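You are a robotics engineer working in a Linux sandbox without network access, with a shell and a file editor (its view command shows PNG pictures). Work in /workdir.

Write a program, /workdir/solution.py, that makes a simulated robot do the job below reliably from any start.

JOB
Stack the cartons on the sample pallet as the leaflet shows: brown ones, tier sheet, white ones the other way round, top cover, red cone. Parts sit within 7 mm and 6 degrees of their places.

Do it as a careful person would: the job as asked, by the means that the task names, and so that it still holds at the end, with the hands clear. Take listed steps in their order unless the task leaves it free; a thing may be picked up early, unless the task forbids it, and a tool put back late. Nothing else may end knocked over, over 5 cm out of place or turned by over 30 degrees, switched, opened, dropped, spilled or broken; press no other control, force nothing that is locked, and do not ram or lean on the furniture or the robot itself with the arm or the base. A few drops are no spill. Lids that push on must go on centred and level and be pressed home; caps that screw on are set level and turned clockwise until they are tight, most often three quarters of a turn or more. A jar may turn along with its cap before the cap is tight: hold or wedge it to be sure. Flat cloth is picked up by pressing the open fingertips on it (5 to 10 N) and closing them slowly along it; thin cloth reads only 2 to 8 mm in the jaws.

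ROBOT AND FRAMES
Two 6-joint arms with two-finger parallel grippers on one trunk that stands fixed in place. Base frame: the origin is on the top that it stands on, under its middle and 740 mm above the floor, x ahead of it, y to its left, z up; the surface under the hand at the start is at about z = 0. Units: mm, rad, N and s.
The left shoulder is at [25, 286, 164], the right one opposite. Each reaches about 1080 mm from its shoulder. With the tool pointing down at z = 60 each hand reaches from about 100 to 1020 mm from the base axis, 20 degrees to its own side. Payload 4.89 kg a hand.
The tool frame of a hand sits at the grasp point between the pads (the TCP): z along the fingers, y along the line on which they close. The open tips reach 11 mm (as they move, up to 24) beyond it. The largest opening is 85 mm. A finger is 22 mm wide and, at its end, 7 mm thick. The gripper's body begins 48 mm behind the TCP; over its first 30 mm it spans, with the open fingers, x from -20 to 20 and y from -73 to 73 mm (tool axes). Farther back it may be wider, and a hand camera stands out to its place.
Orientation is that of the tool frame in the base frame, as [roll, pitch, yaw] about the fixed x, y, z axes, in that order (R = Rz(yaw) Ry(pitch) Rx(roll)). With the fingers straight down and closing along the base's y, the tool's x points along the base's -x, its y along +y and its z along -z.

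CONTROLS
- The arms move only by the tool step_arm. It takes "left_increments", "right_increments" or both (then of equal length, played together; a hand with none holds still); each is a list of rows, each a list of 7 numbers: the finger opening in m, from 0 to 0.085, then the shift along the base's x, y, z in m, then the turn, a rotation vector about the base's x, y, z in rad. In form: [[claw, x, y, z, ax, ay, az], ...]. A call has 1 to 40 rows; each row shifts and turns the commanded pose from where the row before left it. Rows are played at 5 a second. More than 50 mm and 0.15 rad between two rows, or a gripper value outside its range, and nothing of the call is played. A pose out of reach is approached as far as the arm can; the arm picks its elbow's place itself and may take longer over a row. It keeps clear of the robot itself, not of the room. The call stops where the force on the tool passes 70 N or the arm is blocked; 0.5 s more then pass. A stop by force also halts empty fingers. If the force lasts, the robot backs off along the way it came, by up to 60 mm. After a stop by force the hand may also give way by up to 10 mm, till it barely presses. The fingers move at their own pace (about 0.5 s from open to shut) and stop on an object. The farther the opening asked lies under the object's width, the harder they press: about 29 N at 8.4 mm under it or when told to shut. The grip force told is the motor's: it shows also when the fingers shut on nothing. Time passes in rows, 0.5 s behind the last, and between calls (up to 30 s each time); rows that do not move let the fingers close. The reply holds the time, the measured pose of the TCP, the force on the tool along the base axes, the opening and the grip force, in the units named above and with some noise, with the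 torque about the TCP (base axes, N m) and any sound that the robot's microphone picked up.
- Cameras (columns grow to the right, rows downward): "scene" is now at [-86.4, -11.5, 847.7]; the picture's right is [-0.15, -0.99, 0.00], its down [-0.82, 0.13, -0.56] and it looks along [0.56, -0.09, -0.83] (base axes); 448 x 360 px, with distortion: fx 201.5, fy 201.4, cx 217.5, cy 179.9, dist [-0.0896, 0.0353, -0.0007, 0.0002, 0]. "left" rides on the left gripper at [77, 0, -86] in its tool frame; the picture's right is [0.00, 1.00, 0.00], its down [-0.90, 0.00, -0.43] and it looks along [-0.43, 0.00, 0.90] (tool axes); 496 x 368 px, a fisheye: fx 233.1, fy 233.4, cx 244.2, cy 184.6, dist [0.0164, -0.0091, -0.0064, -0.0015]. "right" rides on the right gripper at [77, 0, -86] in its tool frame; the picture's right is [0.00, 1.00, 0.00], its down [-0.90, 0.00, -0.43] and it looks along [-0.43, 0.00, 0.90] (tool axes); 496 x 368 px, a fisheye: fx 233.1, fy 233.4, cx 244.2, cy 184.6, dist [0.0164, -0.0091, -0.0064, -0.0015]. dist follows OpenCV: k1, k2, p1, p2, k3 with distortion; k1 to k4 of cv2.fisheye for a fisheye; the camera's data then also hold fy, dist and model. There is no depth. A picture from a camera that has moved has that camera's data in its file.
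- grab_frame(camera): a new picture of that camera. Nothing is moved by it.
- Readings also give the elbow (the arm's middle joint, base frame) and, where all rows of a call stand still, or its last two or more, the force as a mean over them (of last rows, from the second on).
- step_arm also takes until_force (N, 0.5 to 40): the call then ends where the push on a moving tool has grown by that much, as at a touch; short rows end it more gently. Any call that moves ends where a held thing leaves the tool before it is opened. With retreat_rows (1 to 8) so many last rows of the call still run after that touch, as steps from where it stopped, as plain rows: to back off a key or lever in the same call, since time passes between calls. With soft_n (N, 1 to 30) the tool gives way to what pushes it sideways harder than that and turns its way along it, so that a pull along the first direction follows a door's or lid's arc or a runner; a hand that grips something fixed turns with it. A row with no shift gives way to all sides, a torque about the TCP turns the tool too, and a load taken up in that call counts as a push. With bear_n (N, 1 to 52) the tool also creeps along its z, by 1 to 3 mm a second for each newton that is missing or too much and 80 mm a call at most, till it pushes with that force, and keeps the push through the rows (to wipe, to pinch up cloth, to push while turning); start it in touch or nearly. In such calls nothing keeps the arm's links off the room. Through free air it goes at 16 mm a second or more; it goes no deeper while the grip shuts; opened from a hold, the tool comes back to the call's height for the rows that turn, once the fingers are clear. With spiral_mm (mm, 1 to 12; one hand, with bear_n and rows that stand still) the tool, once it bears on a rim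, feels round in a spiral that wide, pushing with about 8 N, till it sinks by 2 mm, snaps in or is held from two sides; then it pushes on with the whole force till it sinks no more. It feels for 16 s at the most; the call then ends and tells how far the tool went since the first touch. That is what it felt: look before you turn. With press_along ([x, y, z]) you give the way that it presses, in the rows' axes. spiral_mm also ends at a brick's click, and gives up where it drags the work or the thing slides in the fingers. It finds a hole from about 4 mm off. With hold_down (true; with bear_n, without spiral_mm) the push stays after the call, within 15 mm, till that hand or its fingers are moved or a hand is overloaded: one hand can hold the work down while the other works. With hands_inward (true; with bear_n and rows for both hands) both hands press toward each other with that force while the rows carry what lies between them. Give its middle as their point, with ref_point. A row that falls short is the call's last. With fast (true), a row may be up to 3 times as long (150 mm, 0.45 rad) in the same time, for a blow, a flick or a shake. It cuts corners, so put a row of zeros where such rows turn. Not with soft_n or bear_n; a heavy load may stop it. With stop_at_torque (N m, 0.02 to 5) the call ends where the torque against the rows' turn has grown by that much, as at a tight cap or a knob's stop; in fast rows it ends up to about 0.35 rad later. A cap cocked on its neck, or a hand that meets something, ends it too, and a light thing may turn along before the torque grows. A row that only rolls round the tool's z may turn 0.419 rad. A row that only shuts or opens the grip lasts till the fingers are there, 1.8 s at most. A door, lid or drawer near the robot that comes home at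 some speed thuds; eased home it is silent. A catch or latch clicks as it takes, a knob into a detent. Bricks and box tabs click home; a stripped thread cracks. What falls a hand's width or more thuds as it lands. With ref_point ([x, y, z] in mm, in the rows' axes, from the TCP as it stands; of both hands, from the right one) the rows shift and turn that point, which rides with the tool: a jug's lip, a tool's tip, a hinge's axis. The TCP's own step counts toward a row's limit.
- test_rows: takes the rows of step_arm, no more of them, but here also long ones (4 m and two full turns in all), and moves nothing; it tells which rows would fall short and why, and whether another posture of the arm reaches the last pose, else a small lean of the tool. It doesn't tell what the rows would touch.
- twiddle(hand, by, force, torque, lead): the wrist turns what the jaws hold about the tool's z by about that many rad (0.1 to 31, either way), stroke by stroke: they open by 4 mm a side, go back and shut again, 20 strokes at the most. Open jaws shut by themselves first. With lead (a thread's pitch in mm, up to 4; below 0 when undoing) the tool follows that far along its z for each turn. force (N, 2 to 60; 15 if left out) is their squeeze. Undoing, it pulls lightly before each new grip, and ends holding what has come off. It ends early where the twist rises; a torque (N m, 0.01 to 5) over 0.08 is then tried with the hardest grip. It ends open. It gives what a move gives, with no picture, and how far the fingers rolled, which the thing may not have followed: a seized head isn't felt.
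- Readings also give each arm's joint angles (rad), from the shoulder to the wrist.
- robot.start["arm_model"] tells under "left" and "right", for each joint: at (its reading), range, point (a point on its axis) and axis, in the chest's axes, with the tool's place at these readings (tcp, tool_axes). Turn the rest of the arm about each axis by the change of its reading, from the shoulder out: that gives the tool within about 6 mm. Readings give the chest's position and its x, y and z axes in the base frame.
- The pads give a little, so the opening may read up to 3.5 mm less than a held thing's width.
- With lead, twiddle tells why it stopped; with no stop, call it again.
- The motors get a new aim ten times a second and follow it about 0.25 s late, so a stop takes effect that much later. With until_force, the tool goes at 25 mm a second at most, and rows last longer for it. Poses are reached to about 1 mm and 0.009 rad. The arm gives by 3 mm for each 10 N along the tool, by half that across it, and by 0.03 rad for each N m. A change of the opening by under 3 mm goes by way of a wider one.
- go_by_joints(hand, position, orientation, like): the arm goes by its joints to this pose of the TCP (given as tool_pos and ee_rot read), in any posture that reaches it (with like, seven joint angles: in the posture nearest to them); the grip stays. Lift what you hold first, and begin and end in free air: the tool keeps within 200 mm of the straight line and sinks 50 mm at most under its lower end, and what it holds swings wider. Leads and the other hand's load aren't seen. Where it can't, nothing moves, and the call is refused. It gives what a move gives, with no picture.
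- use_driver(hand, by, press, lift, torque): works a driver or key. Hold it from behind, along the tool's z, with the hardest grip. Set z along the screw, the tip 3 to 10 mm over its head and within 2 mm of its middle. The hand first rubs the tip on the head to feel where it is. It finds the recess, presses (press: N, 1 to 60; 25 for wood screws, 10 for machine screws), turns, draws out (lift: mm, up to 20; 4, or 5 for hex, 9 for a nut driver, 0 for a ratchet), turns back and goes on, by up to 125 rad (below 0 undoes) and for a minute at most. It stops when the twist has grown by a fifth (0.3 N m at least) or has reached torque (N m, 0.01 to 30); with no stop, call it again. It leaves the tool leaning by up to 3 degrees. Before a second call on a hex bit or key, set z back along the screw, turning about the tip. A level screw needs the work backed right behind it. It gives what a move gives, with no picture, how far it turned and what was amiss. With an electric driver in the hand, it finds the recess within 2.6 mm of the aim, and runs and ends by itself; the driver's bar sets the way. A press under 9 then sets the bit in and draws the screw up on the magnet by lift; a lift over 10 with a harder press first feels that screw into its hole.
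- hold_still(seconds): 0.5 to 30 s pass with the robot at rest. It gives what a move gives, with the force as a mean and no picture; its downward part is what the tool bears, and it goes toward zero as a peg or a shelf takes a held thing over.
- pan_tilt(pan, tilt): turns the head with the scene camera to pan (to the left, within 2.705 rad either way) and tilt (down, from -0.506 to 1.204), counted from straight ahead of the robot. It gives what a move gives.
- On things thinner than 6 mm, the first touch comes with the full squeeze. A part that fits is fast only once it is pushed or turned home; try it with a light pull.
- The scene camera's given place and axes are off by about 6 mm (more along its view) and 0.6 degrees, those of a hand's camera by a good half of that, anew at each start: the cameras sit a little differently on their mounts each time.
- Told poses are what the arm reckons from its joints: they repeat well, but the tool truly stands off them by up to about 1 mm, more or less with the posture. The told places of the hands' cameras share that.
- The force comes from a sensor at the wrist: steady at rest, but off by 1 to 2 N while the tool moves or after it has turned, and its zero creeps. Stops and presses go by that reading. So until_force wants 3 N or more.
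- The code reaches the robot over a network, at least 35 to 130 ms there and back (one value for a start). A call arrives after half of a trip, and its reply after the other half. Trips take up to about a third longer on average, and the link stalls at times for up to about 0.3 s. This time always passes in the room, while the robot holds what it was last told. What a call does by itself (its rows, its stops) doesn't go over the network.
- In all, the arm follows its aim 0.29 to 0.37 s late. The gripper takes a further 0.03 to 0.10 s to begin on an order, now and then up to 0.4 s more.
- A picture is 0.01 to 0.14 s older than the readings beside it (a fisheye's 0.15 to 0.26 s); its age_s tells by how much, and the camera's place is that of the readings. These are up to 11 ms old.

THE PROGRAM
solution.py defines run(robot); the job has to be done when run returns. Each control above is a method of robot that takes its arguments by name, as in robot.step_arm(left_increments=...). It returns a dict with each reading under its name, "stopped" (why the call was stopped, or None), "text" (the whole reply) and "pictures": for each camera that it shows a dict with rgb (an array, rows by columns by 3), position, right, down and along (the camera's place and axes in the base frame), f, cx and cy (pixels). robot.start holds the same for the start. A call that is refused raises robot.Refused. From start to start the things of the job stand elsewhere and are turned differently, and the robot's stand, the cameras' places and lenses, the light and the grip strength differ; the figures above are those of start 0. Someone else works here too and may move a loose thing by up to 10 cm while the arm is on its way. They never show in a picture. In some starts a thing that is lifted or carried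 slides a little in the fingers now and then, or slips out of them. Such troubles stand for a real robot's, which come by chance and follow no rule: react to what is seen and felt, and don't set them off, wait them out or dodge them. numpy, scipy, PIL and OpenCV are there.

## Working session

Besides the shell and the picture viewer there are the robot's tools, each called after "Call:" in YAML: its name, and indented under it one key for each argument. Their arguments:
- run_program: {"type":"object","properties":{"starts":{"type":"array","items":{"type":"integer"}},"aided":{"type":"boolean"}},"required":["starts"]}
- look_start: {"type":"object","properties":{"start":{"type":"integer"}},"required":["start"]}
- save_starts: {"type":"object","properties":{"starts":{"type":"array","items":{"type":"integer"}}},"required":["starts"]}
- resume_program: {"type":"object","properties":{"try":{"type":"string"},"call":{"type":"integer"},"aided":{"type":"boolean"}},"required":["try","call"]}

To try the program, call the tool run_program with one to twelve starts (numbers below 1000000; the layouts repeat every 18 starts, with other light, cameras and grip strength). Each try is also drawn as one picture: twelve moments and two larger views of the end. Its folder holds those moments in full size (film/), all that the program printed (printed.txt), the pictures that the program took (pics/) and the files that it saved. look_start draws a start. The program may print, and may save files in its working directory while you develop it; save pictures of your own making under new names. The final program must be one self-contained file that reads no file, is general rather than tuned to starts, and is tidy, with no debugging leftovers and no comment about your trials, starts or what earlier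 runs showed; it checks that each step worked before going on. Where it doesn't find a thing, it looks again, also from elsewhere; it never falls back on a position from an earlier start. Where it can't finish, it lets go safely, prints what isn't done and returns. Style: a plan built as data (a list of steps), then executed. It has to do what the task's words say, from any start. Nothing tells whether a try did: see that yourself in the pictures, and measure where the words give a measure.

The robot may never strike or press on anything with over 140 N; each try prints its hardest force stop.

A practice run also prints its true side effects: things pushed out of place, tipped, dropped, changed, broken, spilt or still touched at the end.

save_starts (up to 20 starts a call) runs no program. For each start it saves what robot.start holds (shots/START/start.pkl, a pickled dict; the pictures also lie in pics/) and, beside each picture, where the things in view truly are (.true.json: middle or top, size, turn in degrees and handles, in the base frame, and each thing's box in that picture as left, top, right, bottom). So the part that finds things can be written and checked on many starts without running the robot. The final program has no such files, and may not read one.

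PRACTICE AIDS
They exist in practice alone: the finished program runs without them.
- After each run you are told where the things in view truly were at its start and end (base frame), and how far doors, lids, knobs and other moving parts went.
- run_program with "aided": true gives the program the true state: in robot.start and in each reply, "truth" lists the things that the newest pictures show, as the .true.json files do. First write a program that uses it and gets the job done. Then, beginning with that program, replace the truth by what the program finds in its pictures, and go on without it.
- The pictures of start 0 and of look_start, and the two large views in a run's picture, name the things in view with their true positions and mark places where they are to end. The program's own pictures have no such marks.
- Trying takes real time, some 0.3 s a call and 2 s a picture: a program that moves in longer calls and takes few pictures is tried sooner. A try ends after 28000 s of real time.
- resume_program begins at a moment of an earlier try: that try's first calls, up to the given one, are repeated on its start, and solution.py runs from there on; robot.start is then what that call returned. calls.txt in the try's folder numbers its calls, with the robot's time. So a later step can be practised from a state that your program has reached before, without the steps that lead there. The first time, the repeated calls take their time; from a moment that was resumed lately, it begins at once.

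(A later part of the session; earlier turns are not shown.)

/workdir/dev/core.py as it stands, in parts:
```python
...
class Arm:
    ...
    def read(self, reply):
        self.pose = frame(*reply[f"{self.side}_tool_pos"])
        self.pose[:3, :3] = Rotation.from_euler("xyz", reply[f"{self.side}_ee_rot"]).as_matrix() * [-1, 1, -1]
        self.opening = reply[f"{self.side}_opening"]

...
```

```bash
cd /workdir; sed -n 800,1200p dev/core.py; cat dev/tail.py; cat dev/slip.py; cat dev/ed.py; cat dev/rep.sh dev/rep2.sh
```

```text
        def urgency(seen):
            return 10 * seen.pose[2, 3] + 400 * seen.support - distance(seen.pose, self.deck)

        for lost in (False, True):
            for arm in sorted((self.left, self.right), key=lambda arm: arm is not self.arm):
                if lost or not arm.calibrated:
                    self.engage(arm)
                    self.survey()
                for spot in arm.lookouts[np.argsort(distance(arm.lookouts, self.deck))]:
                    if lost and not within_reach(self.left) + within_reach(self.right):
                        self.scrutinise(shape, spot)
                if within_reach(arm):
                    self.engage(arm)
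                    return max(within_reach(arm), key=urgency)
        raise Upset(f"no {shape.name} is to be seen")

    # ---- handling a thing

    def obstacles(self, thing, hold):
        """What the hand would meet on its way to this hold of a thing, once for each point of contact."""
        camera = grid([-95, -60], [-20, 20], 70)
        points = np.concatenate([*hand_parts(thing.shape.grip.opening), camera])
        swept = transform(thing.pose @ inv(hold) @ frames(z=[6, 20, 35, 50]), points)
        others = [Sighting(PALLET, self.deck), *self.stacked(), *self.loose]
        return [other for other in others for _ in range(other.contains(swept, -3).sum())]

    def easiest(self, thing, holds):
        """Of a thing's poses in the hand, that in which the hand keeps clear of other things and turns least."""

        def trouble(hold):
            hand = thing.pose @ inv(hold)
            turn = wrap(yaw_of(hand) - self.arm.bearing(thing.pose))
            return 3 * len(self.obstacles(thing, hold)) + (turn / 2.4) ** 12 + abs(hold[0, 3]) / 40

        return min(holds.reshape(-1, 4, 4), key=trouble)

    def pick(self, thing, hold):
        """Closes in on a thing, looking again on the way, and lifts it. hold is its pose in the hand."""
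        arm, shape, pose = self.arm, thing.shape, thing.pose

        def hand(standoff):
            return pose @ inv(hold) @ frame(z=standoff)

        height = self.stack_height() + 60
        arm.rise(height)
        view = arm.look(at_height(hand(120), max(hand(120)[2, 3], height)), hand(120), claw=85)
        for look in range(4):
            seen = view.locate(shape, pose, 40)
            if seen.support < 0.55:
                raise Upset(f"the {shape.name} is not where it was")
            shift, pose = distance(seen.pose, pose), seen.pose
            if look and shift < 5:
                break
            view = arm.look(hand(45), claw=shape.grip.opening)
        arm.move(hand(35))
        arm.feel(hand(0), 8)
        if distance(arm.pose, hand(0)) > 14:
            raise Upset(f"the fingers met something at the {shape.name}")
        arm.move(claw=shape.grip.closing)
        if not arm.holds() or abs(arm.opening - shape.grip.width) > 4:
            arm.let_go(shape.grip.opening, 45)
            raise Upset(f"the fingers missed the {shape.name}")
        arm.rise(arm.pose[2, 3] + 85)

    def check_hold(self, shape, hold):
        """The pose in the hand of a thing that was taken up with this hold and may have slid since."""
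        arm = self.arm
        if not arm.holds():
            raise Upset(f"the {shape.name} has slipped out")
        if shape is CONE:
            return frame(z=(arm.opening - shape.grip.width) / CONE_TAPER) @ hold
        view = arm.look()
        seen = view.best(shape.in_full(), view.hand @ SLIDES @ hold, 1.5, HELD)
        if seen.support < 0.45:
            raise Upset(f"the {shape.name} hangs askew in the hand")
        return inv(view.hand) @ seen.pose

    def carry(self, goal, below):
        """Takes a held thing, which reaches so far below the TCP, over the stack or past it."""
        arm = self.arm
        height = max(self.stack_height(), 55) + HEADROOM + below
        start, end = arm.coordinates(arm.pose), arm.coordinates(goal)
        climbed = frame(*start + (end - start) * max(0, 1 - 230 / (norm((end - start)[:2]) + 1)))
        arm.move(at_height(climbed, height), at_height(goal, height), pace=30)

    def lay(self, step, place, hold):
        """Sets the held thing down at its place, allowing for how it slides in the fingers."""
        arm, shape = self.arm, step.shape
        below = -transform(self.check_hold(shape, hold), shape.corners())[:, 2].min()
        self.carry(place @ inv(hold), below)
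        above = arm.pose[2, 3]
        for nudge in frame([0, -2, -2, 2, 2], [0, -2, 2, -2, 2]):
            goal = place @ nudge @ inv(self.check_hold(shape, hold))
            arm.move(at_height(goal, above))
            touched = arm.feel(frame(z=-10) @ goal, 5)
            if touched and arm.pose[2, 3] < goal[2, 3] + 7:
                arm.move(claw=shape.grip.opening - 2)
                step.laid = True
                return
            arm.rise(above)
        raise Upset(f"the {shape.name} does not go down into its place")

    def set_down(self):
        """Puts the held thing on the table."""
        arm = self.arm
        self.carry(self.way_back, self.way_back[2, 3] + 25)
        arm.feel(frame(z=-10) @ self.way_back, 5)
        arm.let_go(min(arm.opening + 14, 85), 60)

    def drag(self, thing, obstacles):
        """Draws a thing that lies too close to others for the open hand away from them with the fingertips."""
        arm = self.arm
        x, y = sum((other.pose - thing.pose)[:2, 3] for other in obstacles)
        inward, bearing = np.arctan2(y, x), arm.bearing(thing.pose)
        touch = frame(*thing.pose[:3, 3], bearing + np.clip(wrap(inward - bearing), -2.8, 2.8)) @ frame(pitch=-0.25)
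        above = at_height(touch, max(self.stack_height(), touch[2, 3]) + 60)
        arm.move(at_height(above, arm.pose[2, 3]), above, claw=8)
        arm.feel(touch, 6)
        arm.play([frame(-45 * np.cos(inward), -45 * np.sin(inward)) @ arm.pose], 5, bear_n=6)
        arm.rise(above[2, 3])

    def stack(self, step):
        """Fetches a thing and lays it in its place. One that is hemmed in or toppled is only put right."""
        thing = self.choose(step.shape)
        self.loose.remove(thing)
        arm, shape = self.arm, thing.shape
        place = arm.facing(self.deck @ step.place, step.shape.symmetry)
        # Beside a neighbour, a finger finds room only in the hollow of the pinwheel, off the carton's middle.
        offsets = np.array([12 * step.neighbour.done, 24, 36] if step.neighbour and shape.foot != 0 else 0)
        holds = frames(-offsets * (inv(place) @ self.deck @ step.place)[0, 0]) @ shape.grip.hold()
        turns = frames(yaw=np.arange(0, 2 * PI, PI if shape.foot else shape.symmetry))
        hold = self.easiest(thing, holds[:, None] @ turns)
        on_pallet = np.abs((inv(self.deck) @ thing.pose)[:2, 3]).max() < 95
        if step.attempts > 1 and not on_pallet and self.obstacles(thing, hold):
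            self.drag(thing, self.obstacles(thing, hold))
            self.scrutinise(step.shape, thing.pose)
        elif shape.foot is not None:
            self.way_back = self.clearing(thing) @ inv(hold)
            self.pick(thing, hold)
            self.set_down()
            self.scrutinise(step.shape, self.way_back)
        else:
            squared = hold @ frame(yaw=-yaw_of(hold))
            spot = self.clearing(thing) if on_pallet or tilt_of(thing.pose) > 0.06 else thing.pose
            self.way_back = arm.facing(spot, shape.symmetry) @ inv(squared)
            self.pick(thing, hold)
            self.lay(step, place, squared)
            self.inspect(step.shape)

    def free_hand(self):
        """Sets down whatever the working hand still holds and lifts it clear."""
        self.engage(self.arm)
        if self.arm.holds():
            self.set_down()
        self.arm.rise(max(self.stack_height() + 60, 160))

    def recover(self, step):
        """Looks at how things stand around the hand and on the pallet after an upset."""
        self.free_hand()
        if self.arm.calibrated:
            spot = self.arm.pose
            if any(other.laid for other in self.plan if other.shape is step.shape):
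                self.inspect(step.shape)
            self.scrutinise(step.shape, spot)

    def begin(self):
        self.right.rise(400)
        self.right.move(RIGHT_REST)

    def finish(self):
        self.free_hand()
        self.engage(self.left)
        self.retire()

    def execute(self):
        attempt(self.begin)
        in_order = True
        while (step := next((step for step in self.plan if not step.done), None)) and step.attempts < MAX_ATTEMPTS:
            step.attempts += 1
            in_order = attempt(self.stack if in_order else self.recover, step)
        any(attempt(self.finish) for _ in range(4))


def attempt(action, *arguments):
    """Tells whether the action went as planned."""
    try:
        action(*arguments)
    except Upset as upset:
        print("Upset:", upset)
        return False
    return True


def run(robot):
    stacker = Stacker(robot, make_plan())
    stacker.execute()
    undone = [step.name for step in stacker.plan if not step.done] + ["setting the leaflet back"] * stacker.leaflet.away
    print("Not done: " + ", ".join(undone) if undone else "Done: the pallet is stacked.")


# ======== development only
import pickle as _pk, builtins as _b, traceback as _tb, functools as _ft, inspect as _in
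np.set_printoptions(linewidth=200, precision=1, suppress=True)
_S = dict(clock=0, pics=[], truth=None, calls=0)
_N = {'pourer carton':'brown carton','seal carton':'white carton','small tier sheet':'tier sheet','top cover':'top cover','warning cone':'red cone','sample pallet':'pallet','leaflet':'leaflet'}
def _log(*a):
    with open('log.txt', 'a') as f: _b.print('%6.1f c%d' % (_S['clock'], _S['calls']), *a, file=f)
def print(*a):
    _log('PRINT', *a)
    if 'ot done' in str(a[0]) or 'Done' in str(a[0]): _b.print(*a)
def _p(T):
    return np.r_[T[:3, 3], np.degrees(Rotation.from_matrix(T[:3, :3]).as_euler('ZXY'))]
def _err(s):
    c = [t for t in _S['truth'] or [] if _N.get(t['name']) == s.shape.name]
    if not c: return ''
    mid = (s.pose @ frame(z=-s.shape.size[2] / 2))[:3, 3]
    t = min(c, key=lambda t: norm(mid - t['centre']))
    yaw = np.radians(t['yaw'] - (0 if 'carton' in s.shape.name else 90))
    return 'ERR %s tilt %s' % (np.r_[mid - t['centre'], np.degrees(wrap(yaw_of(s.pose) - yaw, s.shape.symmetry))], t['tilt'])
def _s(s): return '%s %s sup %.2f ev %.0f %s' % (s.shape.name + ('' if s.shape.foot is None else '/foot%.1f' % s.shape.foot), _p(s.pose), s.support, s.evidence, _err(s))
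def _wrap(cls, name, before=None, after=None):
    if not hasattr(cls, name): return
    f = getattr(cls, name)
    @_ft.wraps(f)
    def g(self, *a, **k):
        if before: before(self, *a, **k)
        r = f(self, *a, **k)
        if after: after(self, r, *a, **k)
        return r
    setattr(cls, name, g)
def _who(): return '/'.join([f.function for f in _in.stack(0) if f.function not in ('g', '<lambda>', '_who', 'look', 'grab_frame', 'locate', '<listcomp>')][:1])
_wrap(View, 'best', after=lambda v, r, *a, **k: _log('   ', _who(), 'pic', len(_S['pics']) - 1, _s(r), *(['inhand', _p(inv(v.hand) @ r.pose)] if len(a) > 3 and a[3] is HELD else [])))
_wrap(Arm, 'feel', after=lambda s, r, pose, *a, **k: _log('    feel', r, 'short by', (s.pose - pose)[:3, 3], 'op', s.opening, 'grip', _S['r'][s.side + '_gripper_force'], 'F', _S['r'][s.side + '_contact_force'], _S['r'][s.side + '_torque']))
_wrap(Stacker, 'stack', before=lambda s, step: _log('STEP', step.name))
_wrap(Stacker, 'choose', after=lambda s, r, *a: _log('  chose', s.arm.side, _s(r)))
_wrap(Stacker, 'calibrate', after=lambda s, r, sh, *a: _log('  calib', _s(Sighting(sh, r)), 'mount', _p(s.arm.mount)))
_wrap(Stacker, 'survey', after=lambda s, r, *a, **k: [_log('  loose', _s(x)) for x in s.loose])
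_wrap(Stacker, 'scrutinise', after=lambda s, r, sh, *a, **k: [_log('  scrut', _s(x)) for x in s.loose if x.shape.name == sh.name and x.evidence < -1e9])
_wrap(Stacker, 'easiest', after=lambda s, r, th, *a: _log('  hold', _p(r), 'OBST' * bool(s.obstacles(th, r)), [o.shape.name[:5] for o in s.obstacles(th, r)]))
_wrap(Stacker, 'drag', before=lambda s, *a: _log('PRINT drag'))
_wrap(LeafletKeeper, 'grasp', after=lambda s, r: _log('  leaflet lifted F', _S['r']['left_contact_force'], _S['r']['left_torque']))
_wrap(Stacker, 'clearing', after=lambda s, r, *a, **k: _log('  clearing', _p(r)))
_wrap(Arm, 'move', after=lambda s, r, *a, **k: a and distance(s.pose, a[-1]) > 5 and _log('  SHORT', _p(s.pose), _p(a[-1])))
_wrap(Stacker, 'inspect', after=lambda s, r, *a, **k: _log('  done', ''.join('x' if p.done else '?' if p.laid else '.' for p in s.plan)))
def _keep(s, v, *a, **k): _S['pics'][-1].update(hand=v.hand, opening=s.opening, mount=s.mount)
_wrap(Arm, 'look', after=_keep)
class _Proxy:
    def __init__(s, r): s.r = r
    def __getattr__(s, n): return getattr(s.r, n)
    def step_arm(s, **k):
        r = s.r.step_arm(**k); _S['clock'] = r['clock']; _S['calls'] += 1; _S['r'] = r
        if r['stopped'] and 'until_force' not in k or 'sound' in r['text'] or 'thud' in r['text']:
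            h = 'left' if 'left_increments' in k else 'right'
            _log('  STOP', r['stopped'], r[h + '_tool_pos'], [l[:150] for l in r['text'].split('\n') if 'sound' in l or 'thud' in l])
        return r
    def grab_frame(s, camera):
        r = s.r.grab_frame(camera=camera); _S['truth'] = r.get('truth'); _S['calls'] += 1
        _S['pics'].append(dict(r['pictures'][camera], truth=r.get('truth') or [], cam=camera, tag=_who(), clock=_S['clock'])); return r
_run = run
def run(robot):
    try: _run(_Proxy(robot))
    except Exception: _log(_tb.format_exc()); raise
    finally: _pk.dump(_S['pics'], open('pics.pkl', 'wb'))

# deliberate drops near the stack, for practising the recovery
_D = dict(arm=None, rng=None, n=0)
def _before_lay(s, step, place, hold):
    if _D['rng'] is None: _D['rng'] = np.random.default_rng(int(abs(s.left.mount[0, 3]) * 1e6))
    if step.attempts == 1 and _D['rng'].random() < _P.get(step.shape.name, 0): _D['arm'] = s.deck
_wrap(Stacker, 'lay', before=_before_lay)
_carry = Stacker.carry
def _carry2(s, goal, below):
    if _D['arm'] is not None: _D['go'] = _D['rng'].uniform(*_R); _D['arm'] = None
    _carry(s, goal, below)
Stacker.carry = _carry2
_step = _Proxy.step_arm
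def _step2(s, **k):
    if not _D.get('go'): return _step(s, **k)
    key = [a for a in k if 'incr' in a][0]; rows = np.array(k[key]); left = np.cumsum(norm(rows[::-1, 1:3], axis=1))[::-1] * 1000
    i = max(0, int((left > _D['go']).sum()) - 1); _D['go'] = 0; claw = rows[0, 0]
    rows = rows[:i + 2]; rows[i:, 0] += 0.022
    r = _step(s, **{key: rows.tolist()}); _log('DROP at', r[key.split('_')[0] + '_tool_pos'])
    r = _step(s, **{key: [[claw, 0, 0, 0, 0, 0, 0]] * 2})
    return dict(r, stopped='dropped on purpose')
_Proxy.step_arm = _step2
class Ed:
    def __init__(s,f='/workdir/dev/core.py'): s.f=f; s.s=open(f).read()
    def rep(s,a,b,n=1):
        assert s.s.count(a)==n,(a,s.s.count(a)); s.s=s.s.replace(a,b)
    def span(s,a,z,b):
        """replace from the start of a up to (not including) z"""
        assert s.s.count(a)==1,(a,s.s.count(a)); i=s.s.index(a); j=s.s.index(z,i+len(a)) if z else len(s.s); s.s=s.s[:i]+b+s.s[j:]
    def save(s):
        open(s.f,'w').write(s.s)
        open('/workdir/solution.py','w').write(open('/workdir/dev/core.py').read()+open('/workdir/dev/tail.py').read())
#!/bin/bash
# short report of runs: rep.sh NNN
for f in /workdir/runs/$1_*/log.txt; do echo "== $f"; grep -e inhand -e STOP -e PRINT -e Error -e "done .*?" $f | grep -v -e "PRINT.*stopped in" -e "Not done: \[\]" | sed -e 's/\[[^]]*\] sup/sup/' -e 's/: the held.*one//' | awk '!/inhand/{print;next} {split($0,a,"inhand"); gsub(/[][]/," ",a[2]); split(a[2],b," "); if (b[6]>6||b[6]<-6|| ($0~/carton/ && b[3]<2) || ($0~/sheet|cover/ && b[3]<-12)) print}' | cut -c1-170; done
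#!/bin/bash
for f in /workdir/runs/$1*/log.txt; do echo "== $f"; grep -e DROP -e PRINT -e Error -e SHORT -e "done .*?" -e "chose.*-inf" -e "scrut.*tilt [1-9]" $f | grep -v -e "on purpose" | sed -e 's/ev -inf //' -e 's/: the held.*one//' -e 's/  */ /g' -e 's/\.[0-9]\([] ]\)/\1/g' -e 's/\.\([] ]\)/\1/g' -e 's/ carton//' -e 's/PRINT //' | cut -c1-130; done
```

```bash
cd /workdir; cat dev/core.py dev/tail.py > solution.py; python -c "import ast;ast.parse(open('solution.py').read())"
```

```text
(no output)
```

Call:
run_program:
  starts: [90,91]
  aided: true

```text
start 90: the program ran to its end; ended at 655 s after 327 calls; force stops 0; side effects: none; picture: runs/021_start90/film.png
truly, at the start (base frame, mm): pourer carton middle [681.0, -215.0, 28.0], turned -113.0 degrees; pourer carton middle [643.0, -36.0, 28.0], turned 169.0 degrees; pourer carton middle [632.0, -372.0, 28.0], turned -149.0 degrees; pourer carton middle [657.0, 75.0, 28.0], turned -177.0 degrees; seal carton middle [624.0, 147.0, 28.0], turned -1.0 degrees; seal carton middle [645.0, -499.0, 28.0], turned 44.0 degrees; seal carton middle [597.0, 301.0, 28.0], turned -150.0 degrees; seal carton middle [648.0, -663.0, 28.0], turned -131.0 degrees; small tier sheet middle [465.0, -435.0, 20.0], turned 90.0 degrees; top cover middle [392.0, 40.0, 12.0], turned 171.0 degrees; warning cone middle [350.0, 225.0, 35.0], turned -56.0 degrees; sample pallet middle [520.0, -200.0, 18.0], turned 90.0 degrees; leaflet middle [252.0, -318.0, 133.0], turned 94.0 degrees
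truly, at the end (base frame, mm): pourer carton middle [463.0, -173.0, 64.0], turned 90.0 degrees; pourer carton middle [494.0, -257.0, 64.0], turned 180.0 degrees; pourer carton middle [547.0, -144.0, 64.0], turned 180.0 degrees; seal carton middle [465.0, -227.0, 123.0], turned 90.0 degrees; seal carton middle [493.0, -144.0, 123.0], turned 180.0 degrees; seal carton middle [547.0, -257.0, 123.0], turned 180.0 degrees; small tier sheet middle [522.0, -200.0, 93.0], turned 90.0 degrees; top cover middle [520.0, -201.0, 142.0], turned -90.0 degrees; warning cone middle [521.0, -200.0, 188.0], turned 0.0 degrees; leaflet middle [269.0, -317.0, 133.0], turned 94.0 degrees
Done: the pallet is stacked.

start 91: the program ran to its end; ended at 458 s after 266 calls; force stops 0; side effects: none; picture: runs/021_start91/film.png
truly, at the start (base frame, mm): pourer carton middle [667.0, -325.0, 28.0], turned 0.0 degrees; pourer carton middle [663.0, 9.0, 28.0], turned -175.0 degrees; pourer carton middle [636.0, -405.0, 28.0], turned -176.0 degrees; pourer carton middle [665.0, 96.0, 28.0], turned -173.0 degrees; seal carton middle [651.0, 184.0, 28.0], turned 177.0 degrees; seal carton middle [673.0, -137.0, 28.0], turned 95.0 degrees; seal carton middle [630.0, 358.0, 28.0], turned 124.0 degrees; seal carton middle [592.0, -565.0, 28.0], turned 170.0 degrees; small tier sheet middle [465.0, -385.0, 20.0], turned 90.0 degrees; top cover middle [385.0, 85.0, 12.0], turned 87.0 degrees; warning cone middle [475.0, 241.0, 35.0], turned -122.0 degrees; sample pallet middle [520.0, -150.0, 18.0], turned 90.0 degrees; leaflet middle [228.0, -238.0, 133.0], turned 88.0 degrees
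truly, at the end (base frame, mm): pourer carton middle [463.0, -124.0, 64.0], turned 90.0 degrees; pourer carton middle [492.0, -207.0, 64.0], turned -180.0 degrees; seal carton middle [463.0, -178.0, 123.0], turned 91.0 degrees; seal carton middle [493.0, -94.0, 123.0], turned -180.0 degrees; seal carton middle [546.0, -207.0, 123.0], turned 180.0 degrees; small tier sheet middle [520.0, -150.0, 93.0], turned 90.0 degrees; top cover middle [520.0, -151.0, 142.0], turned 90.0 degrees; warning cone middle [520.0, -150.0, 188.0], turned -90.0 degrees; leaflet middle [245.0, -239.0, 133.0], turned 89.0 degrees
Done: the pallet is stacked.
```

```bash
cd /workdir; dev/rep.sh 021; grep -h "leaflet lifted" runs/021_*/log.txt; grep -h -e OBST -e SHORT runs/021_*/log.txt
```

```text
== /workdir/runs/021_start90/log.txt
 254.4 c142 PRINT Upset: the white carton is not where it was
 408.5 c214   STOP stopped in row 10 (left hand) [599.0, -23.7, 234.3] ['heard: thud']
 507.4 c257   STOP stopped in row 9 (left hand) [569.1, 133.6, 210.1] ['heard: thud']
 655.1 c327 PRINT Done: the pallet is stacked.
== /workdir/runs/021_start91/log.txt
 457.5 c266 PRINT Done: the pallet is stacked.
 126.4 c64   leaflet lifted F [0.1, 0.0, -3.1] [-0.04, 0.12, -0.01]
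 123.4 c64   leaflet lifted F [0.8, -0.1, -2.3] [0.02, 0.07, 0.08]
```

View /workdir/runs/021_start90/film.png

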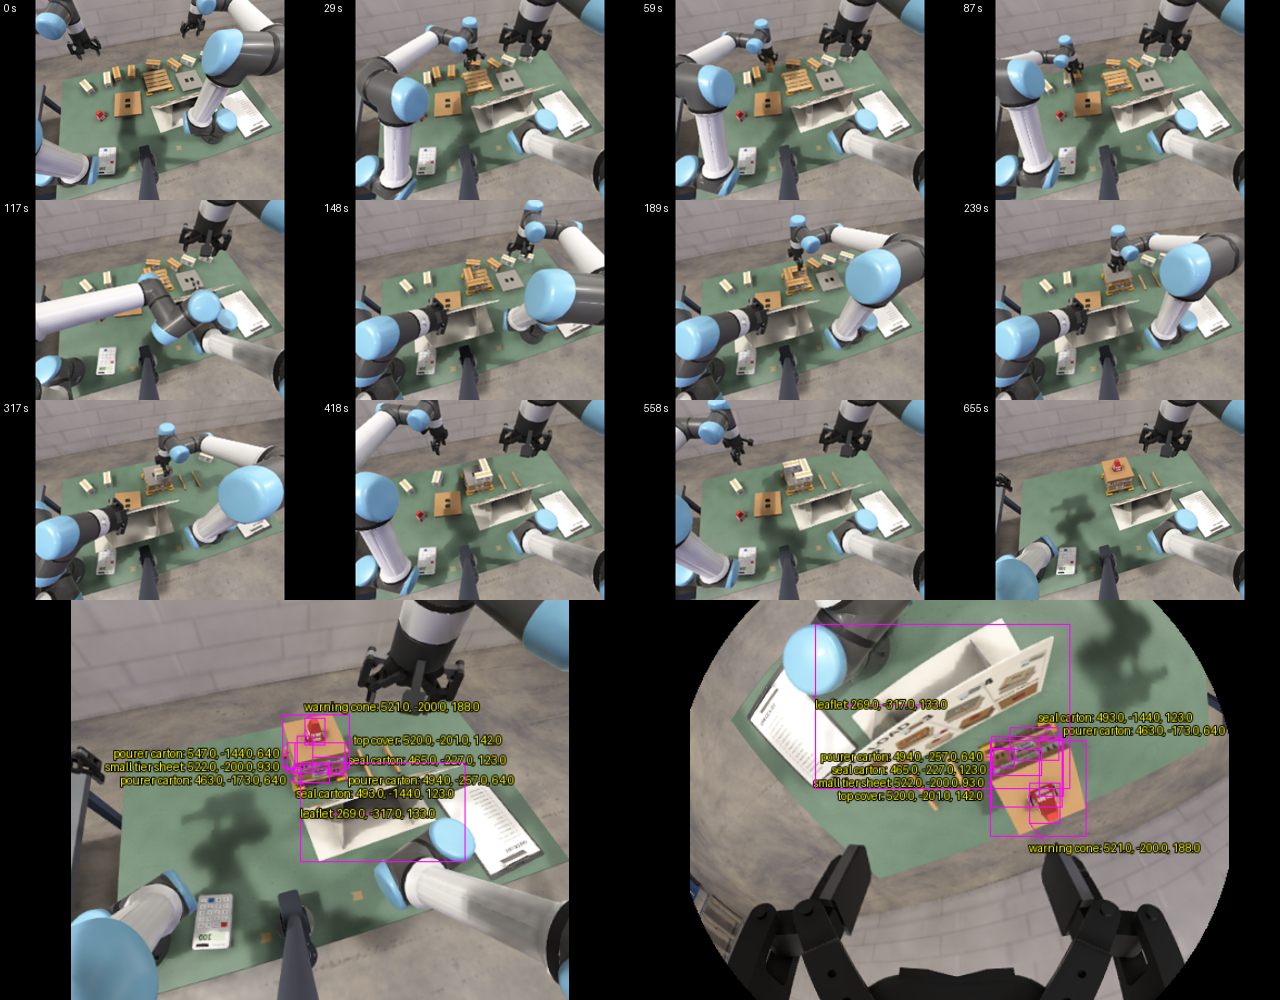

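```bash
cd /workdir; dev/rep2.sh 021 | head -40; sed -n '/ 254.4/,+14p' runs/021_start90/log.txt | cut -c1-190; cat dev/core.py dev/tail.py dev/slip.py > solution.py; echo "_P={'brown carton':.3,'white carton':.45,'tier sheet':.0,'top cover':.0,'red cone':1}; _R=(60,190)" >> solution.py
```

```text
== /workdir/runs/021_start90/log.txt
 254 c142 Upset: the white is not where it was
 270 c150 chose right white [ 666 -405 54 40 -0 0] sup 0.84 ERR [-0 0 -0 0] tilt 0
 327 c170 chose right white [ 646 -663 54 49 -0 -0] sup 0.83 ERR [-0 -0 -0 0] tilt 0
 408 c214 Upset: stopped in row 10 (left hand)
 425 c225 chose left white [614 78 55 159 0 -0] sup 0.86 ERR [ 0 0 -0 -0] tilt 0
 507 c257 Upset: stopped in row 9 (left hand)
 526 c268 chose left white [581 231 55 23 0 0] sup 0.88 ERR [ 1 0 -0 -0] tilt 0
 655 c327 Done: the pallet is stacked.
== /workdir/runs/021_start91/log.txt
 457 c266 Done: the pallet is stacked.
 254.4 c142     pick pic 39 white carton [ 641.3 -443.9   55.    40.8    0.     0. ] sup 0.49 ev 7 ERR [-25.7 -37.9  -0.5   0.8] tilt 0
 254.4 c142 PRINT Upset: the white carton is not where it was
 270.1 c150   scrut white carton [ 666.1 -405.7   54.9   40.4   -0.7    0.2] sup 0.84 ev -inf ERR [-0.8  0.  -0.6  0.4] tilt 0
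 270.1 c150   scrut white carton [ 646.9 -663.3   54.8   49.3   -0.6   -0.3] sup 0.83 ev -inf ERR [-0.8 -0.4 -0.7  0.3] tilt 0
 270.1 c150 STEP white carton 1
 270.1 c150   chose right white carton [ 666.1 -405.7   54.9   40.4   -0.7    0.2] sup 0.84 ev -inf ERR [-0.8  0.  -0.6  0.4] tilt 0
 270.1 c150   hold [ 0.  0.  9. -0.  0.  0.]  []
 302.6 c153     pick pic 43 white carton [ 666.  -405.9   54.9   40.5   -0.7    0.2] sup 0.90 ev 73 ERR [-0.9 -0.2 -0.6  0.5] tilt 0
 304.5 c155     pick pic 44 white carton [ 666.  -405.9   54.9   40.4   -0.7    0.2] sup 0.90 ev 73 ERR [-0.8 -0.2 -0.6  0.4] tilt 0
 308.7 c157     feel False short by [-0.5 -0.3 -0.2] op 64.0 grip 0.0 F [0.5, -0.4, -0.3] [0.05, 0.08, -0.02]
 313.1 c161     check_hold pic 45 white carton [ 666.2 -406.   139.7   40.5    0.2   -0.1] sup 0.89 ev 64 ERR [-0.8  0.1  1.2  0.5] tilt 0 inhand [ 0.5  0.2  9.7 -0.   1.  -0.5]
 318.0 c164     check_hold pic 46 white carton [ 463.8 -226.6  188.4   89.8    0.8   -0.7] sup 0.77 ev 48 ERR [-0.7 -0.3  0.9 -0.2] tilt 1 inhand [ 0.3  0.1  9.2 -0.   0.9 -0.8]
 322.3 c166     feel True short by [ 0.4  0.2 10.5] op 49.2 grip 15.1 F [-0.2, 0.3, -0.3] [-0.05, -0.03, 0.01]
 327.1 c170     inspect pic 47 white carton [ 463.7 -226.9  150.    90.4    0.     0. ] sup 0.96 ev 54 ERR [-1.3  0.1 -0.5  0.4] tilt 0
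 327.1 c170   done xxxxxx.....
```

Call:
run_program:
  starts: [81,84,86,87]
  aided: true

```text
start 81: the program ran to its end; ended at 960 s after 451 calls; force stops 0; side effects: none; picture: runs/022_start81/film.png
truly, at the start (base frame, mm): pourer carton middle [637.0, -318.0, 28.0], turned 178.0 degrees; pourer carton middle [683.0, -157.0, 28.0], turned -86.0 degrees; pourer carton middle [642.0, -398.0, 28.0], turned 169.0 degrees; pourer carton middle [657.0, 23.0, 28.0], turned 55.0 degrees; seal carton middle [644.0, 148.0, 28.0], turned -5.0 degrees; seal carton middle [673.0, -490.0, 28.0], turned 172.0 degrees; seal carton middle [691.0, 307.0, 28.0], turned -62.0 degrees; seal carton middle [473.0, -527.0, 28.0], turned 3.0 degrees; small tier sheet middle [465.0, -385.0, 20.0], turned 90.0 degrees; top cover middle [349.0, 86.0, 12.0], turned -97.0 degrees; warning cone middle [520.0, 312.0, 35.0], turned -143.0 degrees; sample pallet middle [520.0, -150.0, 18.0], turned 90.0 degrees
truly, at the end (base frame, mm): pourer carton middle [492.0, -207.0, 64.0], turned 180.0 degrees; pourer carton middle [463.0, -123.0, 64.0], turned -90.0 degrees; seal carton middle [463.0, -178.0, 123.0], turned 90.0 degrees; seal carton middle [547.0, -207.0, 123.0], turned 180.0 degrees; seal carton middle [491.0, -93.0, 123.0], turned 0.0 degrees; small tier sheet middle [520.0, -150.0, 93.0], turned 90.0 degrees; top cover middle [519.0, -149.0, 142.0], turned -90.0 degrees; warning cone middle [518.0, -150.0, 188.0], turned 180.0 degrees; leaflet middle [235.0, -231.0, 133.0], turned 96.0 degrees
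Done: the pallet is stacked.

start 84: the program ran to its end; ended at 816 s after 409 calls; force stops 0; side effects: none; picture: runs/022_start84/film.png
truly, at the start (base frame, mm): pourer carton middle [689.0, -231.0, 28.0], turned -170.0 degrees; pourer carton middle [677.0, -121.0, 28.0], turned 81.0 degrees; pourer carton middle [666.0, -361.0, 28.0], turned -92.0 degrees; pourer carton middle [669.0, 96.0, 28.0], turned 173.0 degrees; seal carton middle [644.0, 215.0, 28.0], turned -172.0 degrees; seal carton middle [643.0, -467.0, 28.0], turned 171.0 degrees; seal carton middle [678.0, -7.0, 28.0], turned -15.0 degrees; seal carton middle [473.0, -551.0, 28.0], turned 21.0 degrees; small tier sheet middle [465.0, -385.0, 20.0], turned 90.0 degrees; top cover middle [398.0, 262.0, 12.0], turned 41.0 degrees; warning cone middle [646.0, 318.0, 35.0], turned 10.0 degrees; leaflet middle [191.0, -144.0, 133.0], turned 89.0 degrees; sample pallet middle [520.0, -150.0, 18.0], turned 90.0 degrees
truly, at the end (base frame, mm): pourer carton middle [463.0, -123.0, 64.0], turned 89.0 degrees; pourer carton middle [495.0, -208.0, 64.0], turned 0.0 degrees; seal carton middle [493.0, -94.0, 123.0], turned 180.0 degrees; seal carton middle [548.0, -209.0, 123.0], turned 180.0 degrees; seal carton middle [465.0, -179.0, 123.0], turned 90.0 degrees; small tier sheet middle [521.0, -152.0, 93.0], turned 90.0 degrees; top cover middle [521.0, -151.0, 142.0], turned 90.0 degrees; warning cone middle [518.0, -150.0, 188.0], turned 90.0 degrees
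Done: the pallet is stacked.

start 86: the program ran to its end; ended at 1117 s after 494 calls; force stops 0; side effects: none; picture: runs/022_start86/film.png
truly, at the start (base frame, mm): pourer carton middle [637.0, -296.0, 28.0], turned -178.0 degrees; pourer carton middle [610.0, 29.0, 28.0], turned -94.0 degrees; pourer carton middle [628.0, -649.0, 28.0], turned 155.0 degrees; pourer carton middle [667.0, -153.0, 28.0], turned -93.0 degrees; seal carton middle [655.0, 137.0, 28.0], turned 170.0 degrees; seal carton middle [629.0, -419.0, 28.0], turned 136.0 degrees; seal carton middle [558.0, 322.0, 28.0], turned 3.0 degrees; seal carton middle [512.0, -595.0, 28.0], turned -91.0 degrees; small tier sheet middle [465.0, -385.0, 20.0], turned 90.0 degrees; top cover middle [454.0, 74.0, 12.0], turned -171.0 degrees; warning cone middle [664.0, 245.0, 35.0], turned 9.0 degrees; sample pallet middle [520.0, -150.0, 18.0], turned 90.0 degrees; leaflet middle [199.0, -164.0, 133.0], turned 91.0 degrees
truly, at the end (base frame, mm): pourer carton middle [463.0, -122.0, 64.0], turned -90.0 degrees; pourer carton middle [492.0, -205.0, 64.0], turned -180.0 degrees; seal carton middle [546.0, -206.0, 123.0], turned -180.0 degrees; seal carton middle [463.0, -176.0, 123.0], turned -90.0 degrees; seal carton middle [493.0, -94.0, 123.0], turned 0.0 degrees; small tier sheet middle [520.0, -148.0, 93.0], turned 91.0 degrees; top cover middle [520.0, -150.0, 142.0], turned -90.0 degrees; warning cone middle [519.0, -149.0, 188.0], turned 0.0 degrees
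Done: the pallet is stacked.

start 87: the program ran to its end; ended at 1279 s after 440 calls; force stops 0; side effects: none; picture: runs/022_start87/film.png
truly, at the start (base frame, mm): pourer carton middle [681.0, -271.0, 28.0], turned 107.0 degrees; pourer carton middle [675.0, -124.0, 28.0], turned 101.0 degrees; pourer carton middle [660.0, -402.0, 28.0], turned -170.0 degrees; pourer carton middle [686.0, 272.0, 28.0], turned -2.0 degrees; seal carton middle [624.0, 182.0, 28.0], turned 178.0 degrees; seal carton middle [663.0, -613.0, 28.0], turned 95.0 degrees; seal carton middle [573.0, 381.0, 28.0], turned -70.0 degrees; seal carton middle [411.0, -625.0, 28.0], turned -111.0 degrees; small tier sheet middle [465.0, -385.0, 20.0], turned 90.0 degrees; top cover middle [465.0, 85.0, 12.0], turned 90.0 degrees; warning cone middle [440.0, 291.0, 35.0], turned -76.0 degrees; sample pallet middle [520.0, -150.0, 18.0], turned 90.0 degrees; leaflet middle [248.0, -91.0, 133.0], turned 88.0 degrees
truly, at the end (base frame, mm): pourer carton middle [523.0, -705.0, 28.0], turned -141.0 degrees; pourer carton middle [664.0, -173.0, 25.0], turned -79.0 degrees; pourer carton middle [582.0, -92.0, 64.0], turned -180.0 degrees; pourer carton middle [500.0, -123.0, 64.0], turned -90.0 degrees; seal carton middle [624.0, 182.0, 28.0], turned 178.0 degrees; seal carton middle [663.0, -613.0, 28.0], turned 95.0 degrees; seal carton middle [573.0, 381.0, 28.0], turned -70.0 degrees; seal carton middle [401.0, -622.0, 28.0], turned -102.0 degrees; small tier sheet middle [469.0, -400.0, 20.0], turned 98.0 degrees; top cover middle [465.0, 85.0, 12.0], turned 90.0 degrees; warning cone middle [440.0, 291.0, 35.0], turned -76.0 degrees
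Not done: brown carton 3, brown carton 4, tier sheet, white carton 1, white carton 2, white carton 3, white carton 4, top cover, red cone
```

```bash
cd /workdir; dev/rep2.sh 022 | grep -v scrut
```

```text
== /workdir/runs/022_start81/log.txt
 100 c44 Upset: the left hand does not get to its goal
 103 c46 SHORT [ 184 -246 329 -87 30 -27] [ 183 -249 315 -88 30 -25]
 223 c90 Upset: the brown is not where it was
 243 c101 chose right brown [664 -73 54 -86 -0 -0] sup 0.85 ERR [ 0 -0 -1 -0] tilt 0
 300 c121 chose right brown [ 637 -318 55 -2 -0 0] sup 0.87 ERR [-0 -0 -0 -0 ] tilt 0
 318 c133 DROP at [591.3, -212.4, 176]
 338 c145 chose right brown [ 601 -233 90 -125 0 -0] sup 0.79 ERR [ 0 -0 -0 -0] tilt 0
 404 c169 chose right brown [ 642 -399 54 -11 0 0] sup 0.81 ERR [ 0 -1 -0 -0] tilt 0
 512 c241 DROP at [581.4, -285.2, 234]
 531 c253 chose right white [ 604 -337 54 176 2 0] sup 0.81 ERR [ 0 -1 -1 0] tilt 0
 669 c315 Upset: stopped in row 14 (left hand)
 686 c326 chose left white [598 118 53 146 -0 0] sup 0.88 ERR [ 0 0 -1 -0] tilt 0
 797 c376 DROP at [520.0, -123.0, 257]
 859 c406 chose left red cone/foot0 [473 -17 41 -97 0 -0] sup 0.79 ERR [ -1 -10 1 89] tilt 103
 921 c432 chose left red cone [ 450 169 68 -104 0 0 ] sup 0.84 ERR [ 0 0 -1 -0] tilt 0
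 960 c451 Done: the pallet is stacked.
== /workdir/runs/022_start84/log.txt
 65 c29 DROP at [517.3, -123.0, 139]
 79 c38 chose left brown [ 573 -122 91 86 -0 -0] sup 0.78 ERR [ 0 -0 -0 0 ] tilt 0
 246 c120 DROP at [689.0, -229.2, 175]
 265 c132 chose right brown [ 688 -228 55 10 -0 0] sup 0.85 ERR [ 0 1 -0 0] tilt 0
 323 c152 chose right brown [ 666 -359 54 88 -0 -0] sup 0.77 ERR [ 0 1 -1 0] tilt 0
 371 c179 done xx?x.......
 371 c179 chose right brown [ 577 -178 90 -89 -0 0] sup 0.71 ERR [-1 1 -0 0] tilt 0
 483 c235 DROP at [479.4, -164.1, 180]
 499 c244 chose right white [ 513 -137 150 -114 0 -0] sup 0.80 ERR [-0 1 -0 0] tilt 0
 735 c368 DROP at [544.0, -67.5, 257]
 751 c377 chose left red cone [528 -12 70 96 0 -1] sup 0.71 ERR [ 0 -0 0 0] tilt 0
 763 c382 Upset: the red cone is not where it was
 776 c390 chose left red cone [528 -10 69 7 0 -0 ] sup 0.86 ERR [ 0 0 -0 1] tilt 0
 816 c409 Done: the pallet is stacked.
== /workdir/runs/022_start86/log.txt
 68 c29 DROP at [573.4, -8.1, 139]
 81 c38 chose left brown [623 25 55 -94 -0 -0] sup 0.85 ERR [-0 0 -0 -0] tilt 0
 164 c66 Upset: stopped in row 1 (left hand)
 244 c91 Upset: stopped in row 12 (left hand)
 525 c231 DROP at [546.0, -298.2, 179]
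 541 c240 chose right white [ 586 -283 60 1 -22 -0] sup 0.71 ERR [ 0 -0 0 -0] tilt 24
 646 c287 Upset: the white is not where it was
 664 c298 chose right white [ 512 -595 52 -90 11 -4] sup 0.72 ERR [ 5 -3 -2 0] tilt 0
 708 c307 Upset: the white is not where it was
 727 c318 chose right white [ 512 -596 54 88 0 0] sup 0.65 ERR [-0 -1 -0 -0] tilt 0
 835 c360 DROP at [518.3, -8.3, 235]
 855 c372 chose left white [511 40 77 0 0 0 ] sup 0.84 ERR [-0 0 -1 0] tilt 0
 965 c422 DROP at [529.5, -122.8, 258]
1001 c441 Upset: the red cone is not where it was
1014 c449 chose left red cone/foot0 [ 504 -17 43 -117 -0 -1] sup 0.76 ERR [ -4 -7 2 -90] tilt 103
1078 c475 chose left red cone [466 150 69 72 0 0 ] sup 0.83 ERR [ 0 1 -1 1 ] tilt 0
1116 c494 Done: the pallet is stacked.
== /workdir/runs/022_start87/log.txt
 66 c29 DROP at [557.4, -124.4, 139]
 80 c38 chose left brown/foot-1 [ 663 -116 50 -88 0 -0] sup 0.80 ERR [ -0 -0 0 179] tilt 90
 80 c38 drag
 267 c101 DROP at [641.3, -199.5, 175]
 284 c113 chose right brown/foot-1 [ 672 -200 49 -62 -0 -0] sup 0.86 ERR [ -0 -0 -0 -179] tilt 90
 367 c138 chose right brown/foot-1 [ 709 -102 49 -86 -0 -0] sup 0.76 ERR [ 0 0 -0 -179] tilt 90
 431 c162 chose right brown [ 660 -402 54 9 -0 0] sup 0.73 ERR [ 0 -0 -0 -0] tilt 0
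 480 c182 chose right brown [ 521 -568 54 -122 0 -0] sup 0.88 ERR [ 0 -0 -0 0 ] tilt 0
 502 c194 DROP at [583.0, -300.9, 176]
 521 c206 chose right brown [ 595 -330 66 -158 -2 -12] sup 0.76 ERR [-0 -1 0 -0] tilt 13
 602 c237 done xx?........
 602 c237 chose right brown/foot-1 [ 664 -172 49 -79 0 -0] sup 0.84 ERR [ 0 -0 -0 -179] tilt 90
 602 c237 drag
 659 c248 chose right brown/foot-1 [ 702 -180 49 -74 -0 0] sup 0.84 ERR [ 0 -0 -1 179] tilt 90
 742 c272 chose right brown [ 521 -568 54 57 0 0] sup 0.87 ERR [-0 -0 -1 -0] tilt 0
 808 c299 done xx?........
 808 c299 chose right brown/foot-1 [ 664 -172 49 -79 0 -0] sup 0.83 ERR [ 0 -1 -0 179] tilt 90
 808 c299 drag
 864 c310 chose right brown/foot-1 [ 701 -180 49 -72 -0 -0] sup 0.87 ERR [ 0 -0 -0 179] tilt 90
 945 c334 chose right brown [ 523 -570 54 54 -0 0 ] sup 0.86 ERR [ 0 -0 -0 0] tilt 0
1004 c361 done xx?........
1004 c361 chose right brown/foot-1 [ 662 -173 49 -82 -0 -0] sup 0.83 ERR [ 0 -0 -0 -0 ] tilt 90
1004 c361 drag
1059 c372 chose right brown/foot-1 [ 699 -182 49 -74 -0 -0] sup 0.83 ERR [-0 -0 -0 0] tilt 90
1143 c396 chose right brown [ 522 -568 54 -122 0 -0 ] sup 0.87 ERR [-0 -0 -0 0 ] tilt 0
1211 c423 done xx?........
1279 c440 Not done: brown 3, brown carton 4, tier sheet, white carton 1, white carton 2, white carton 3, white carton 4, top cover
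```

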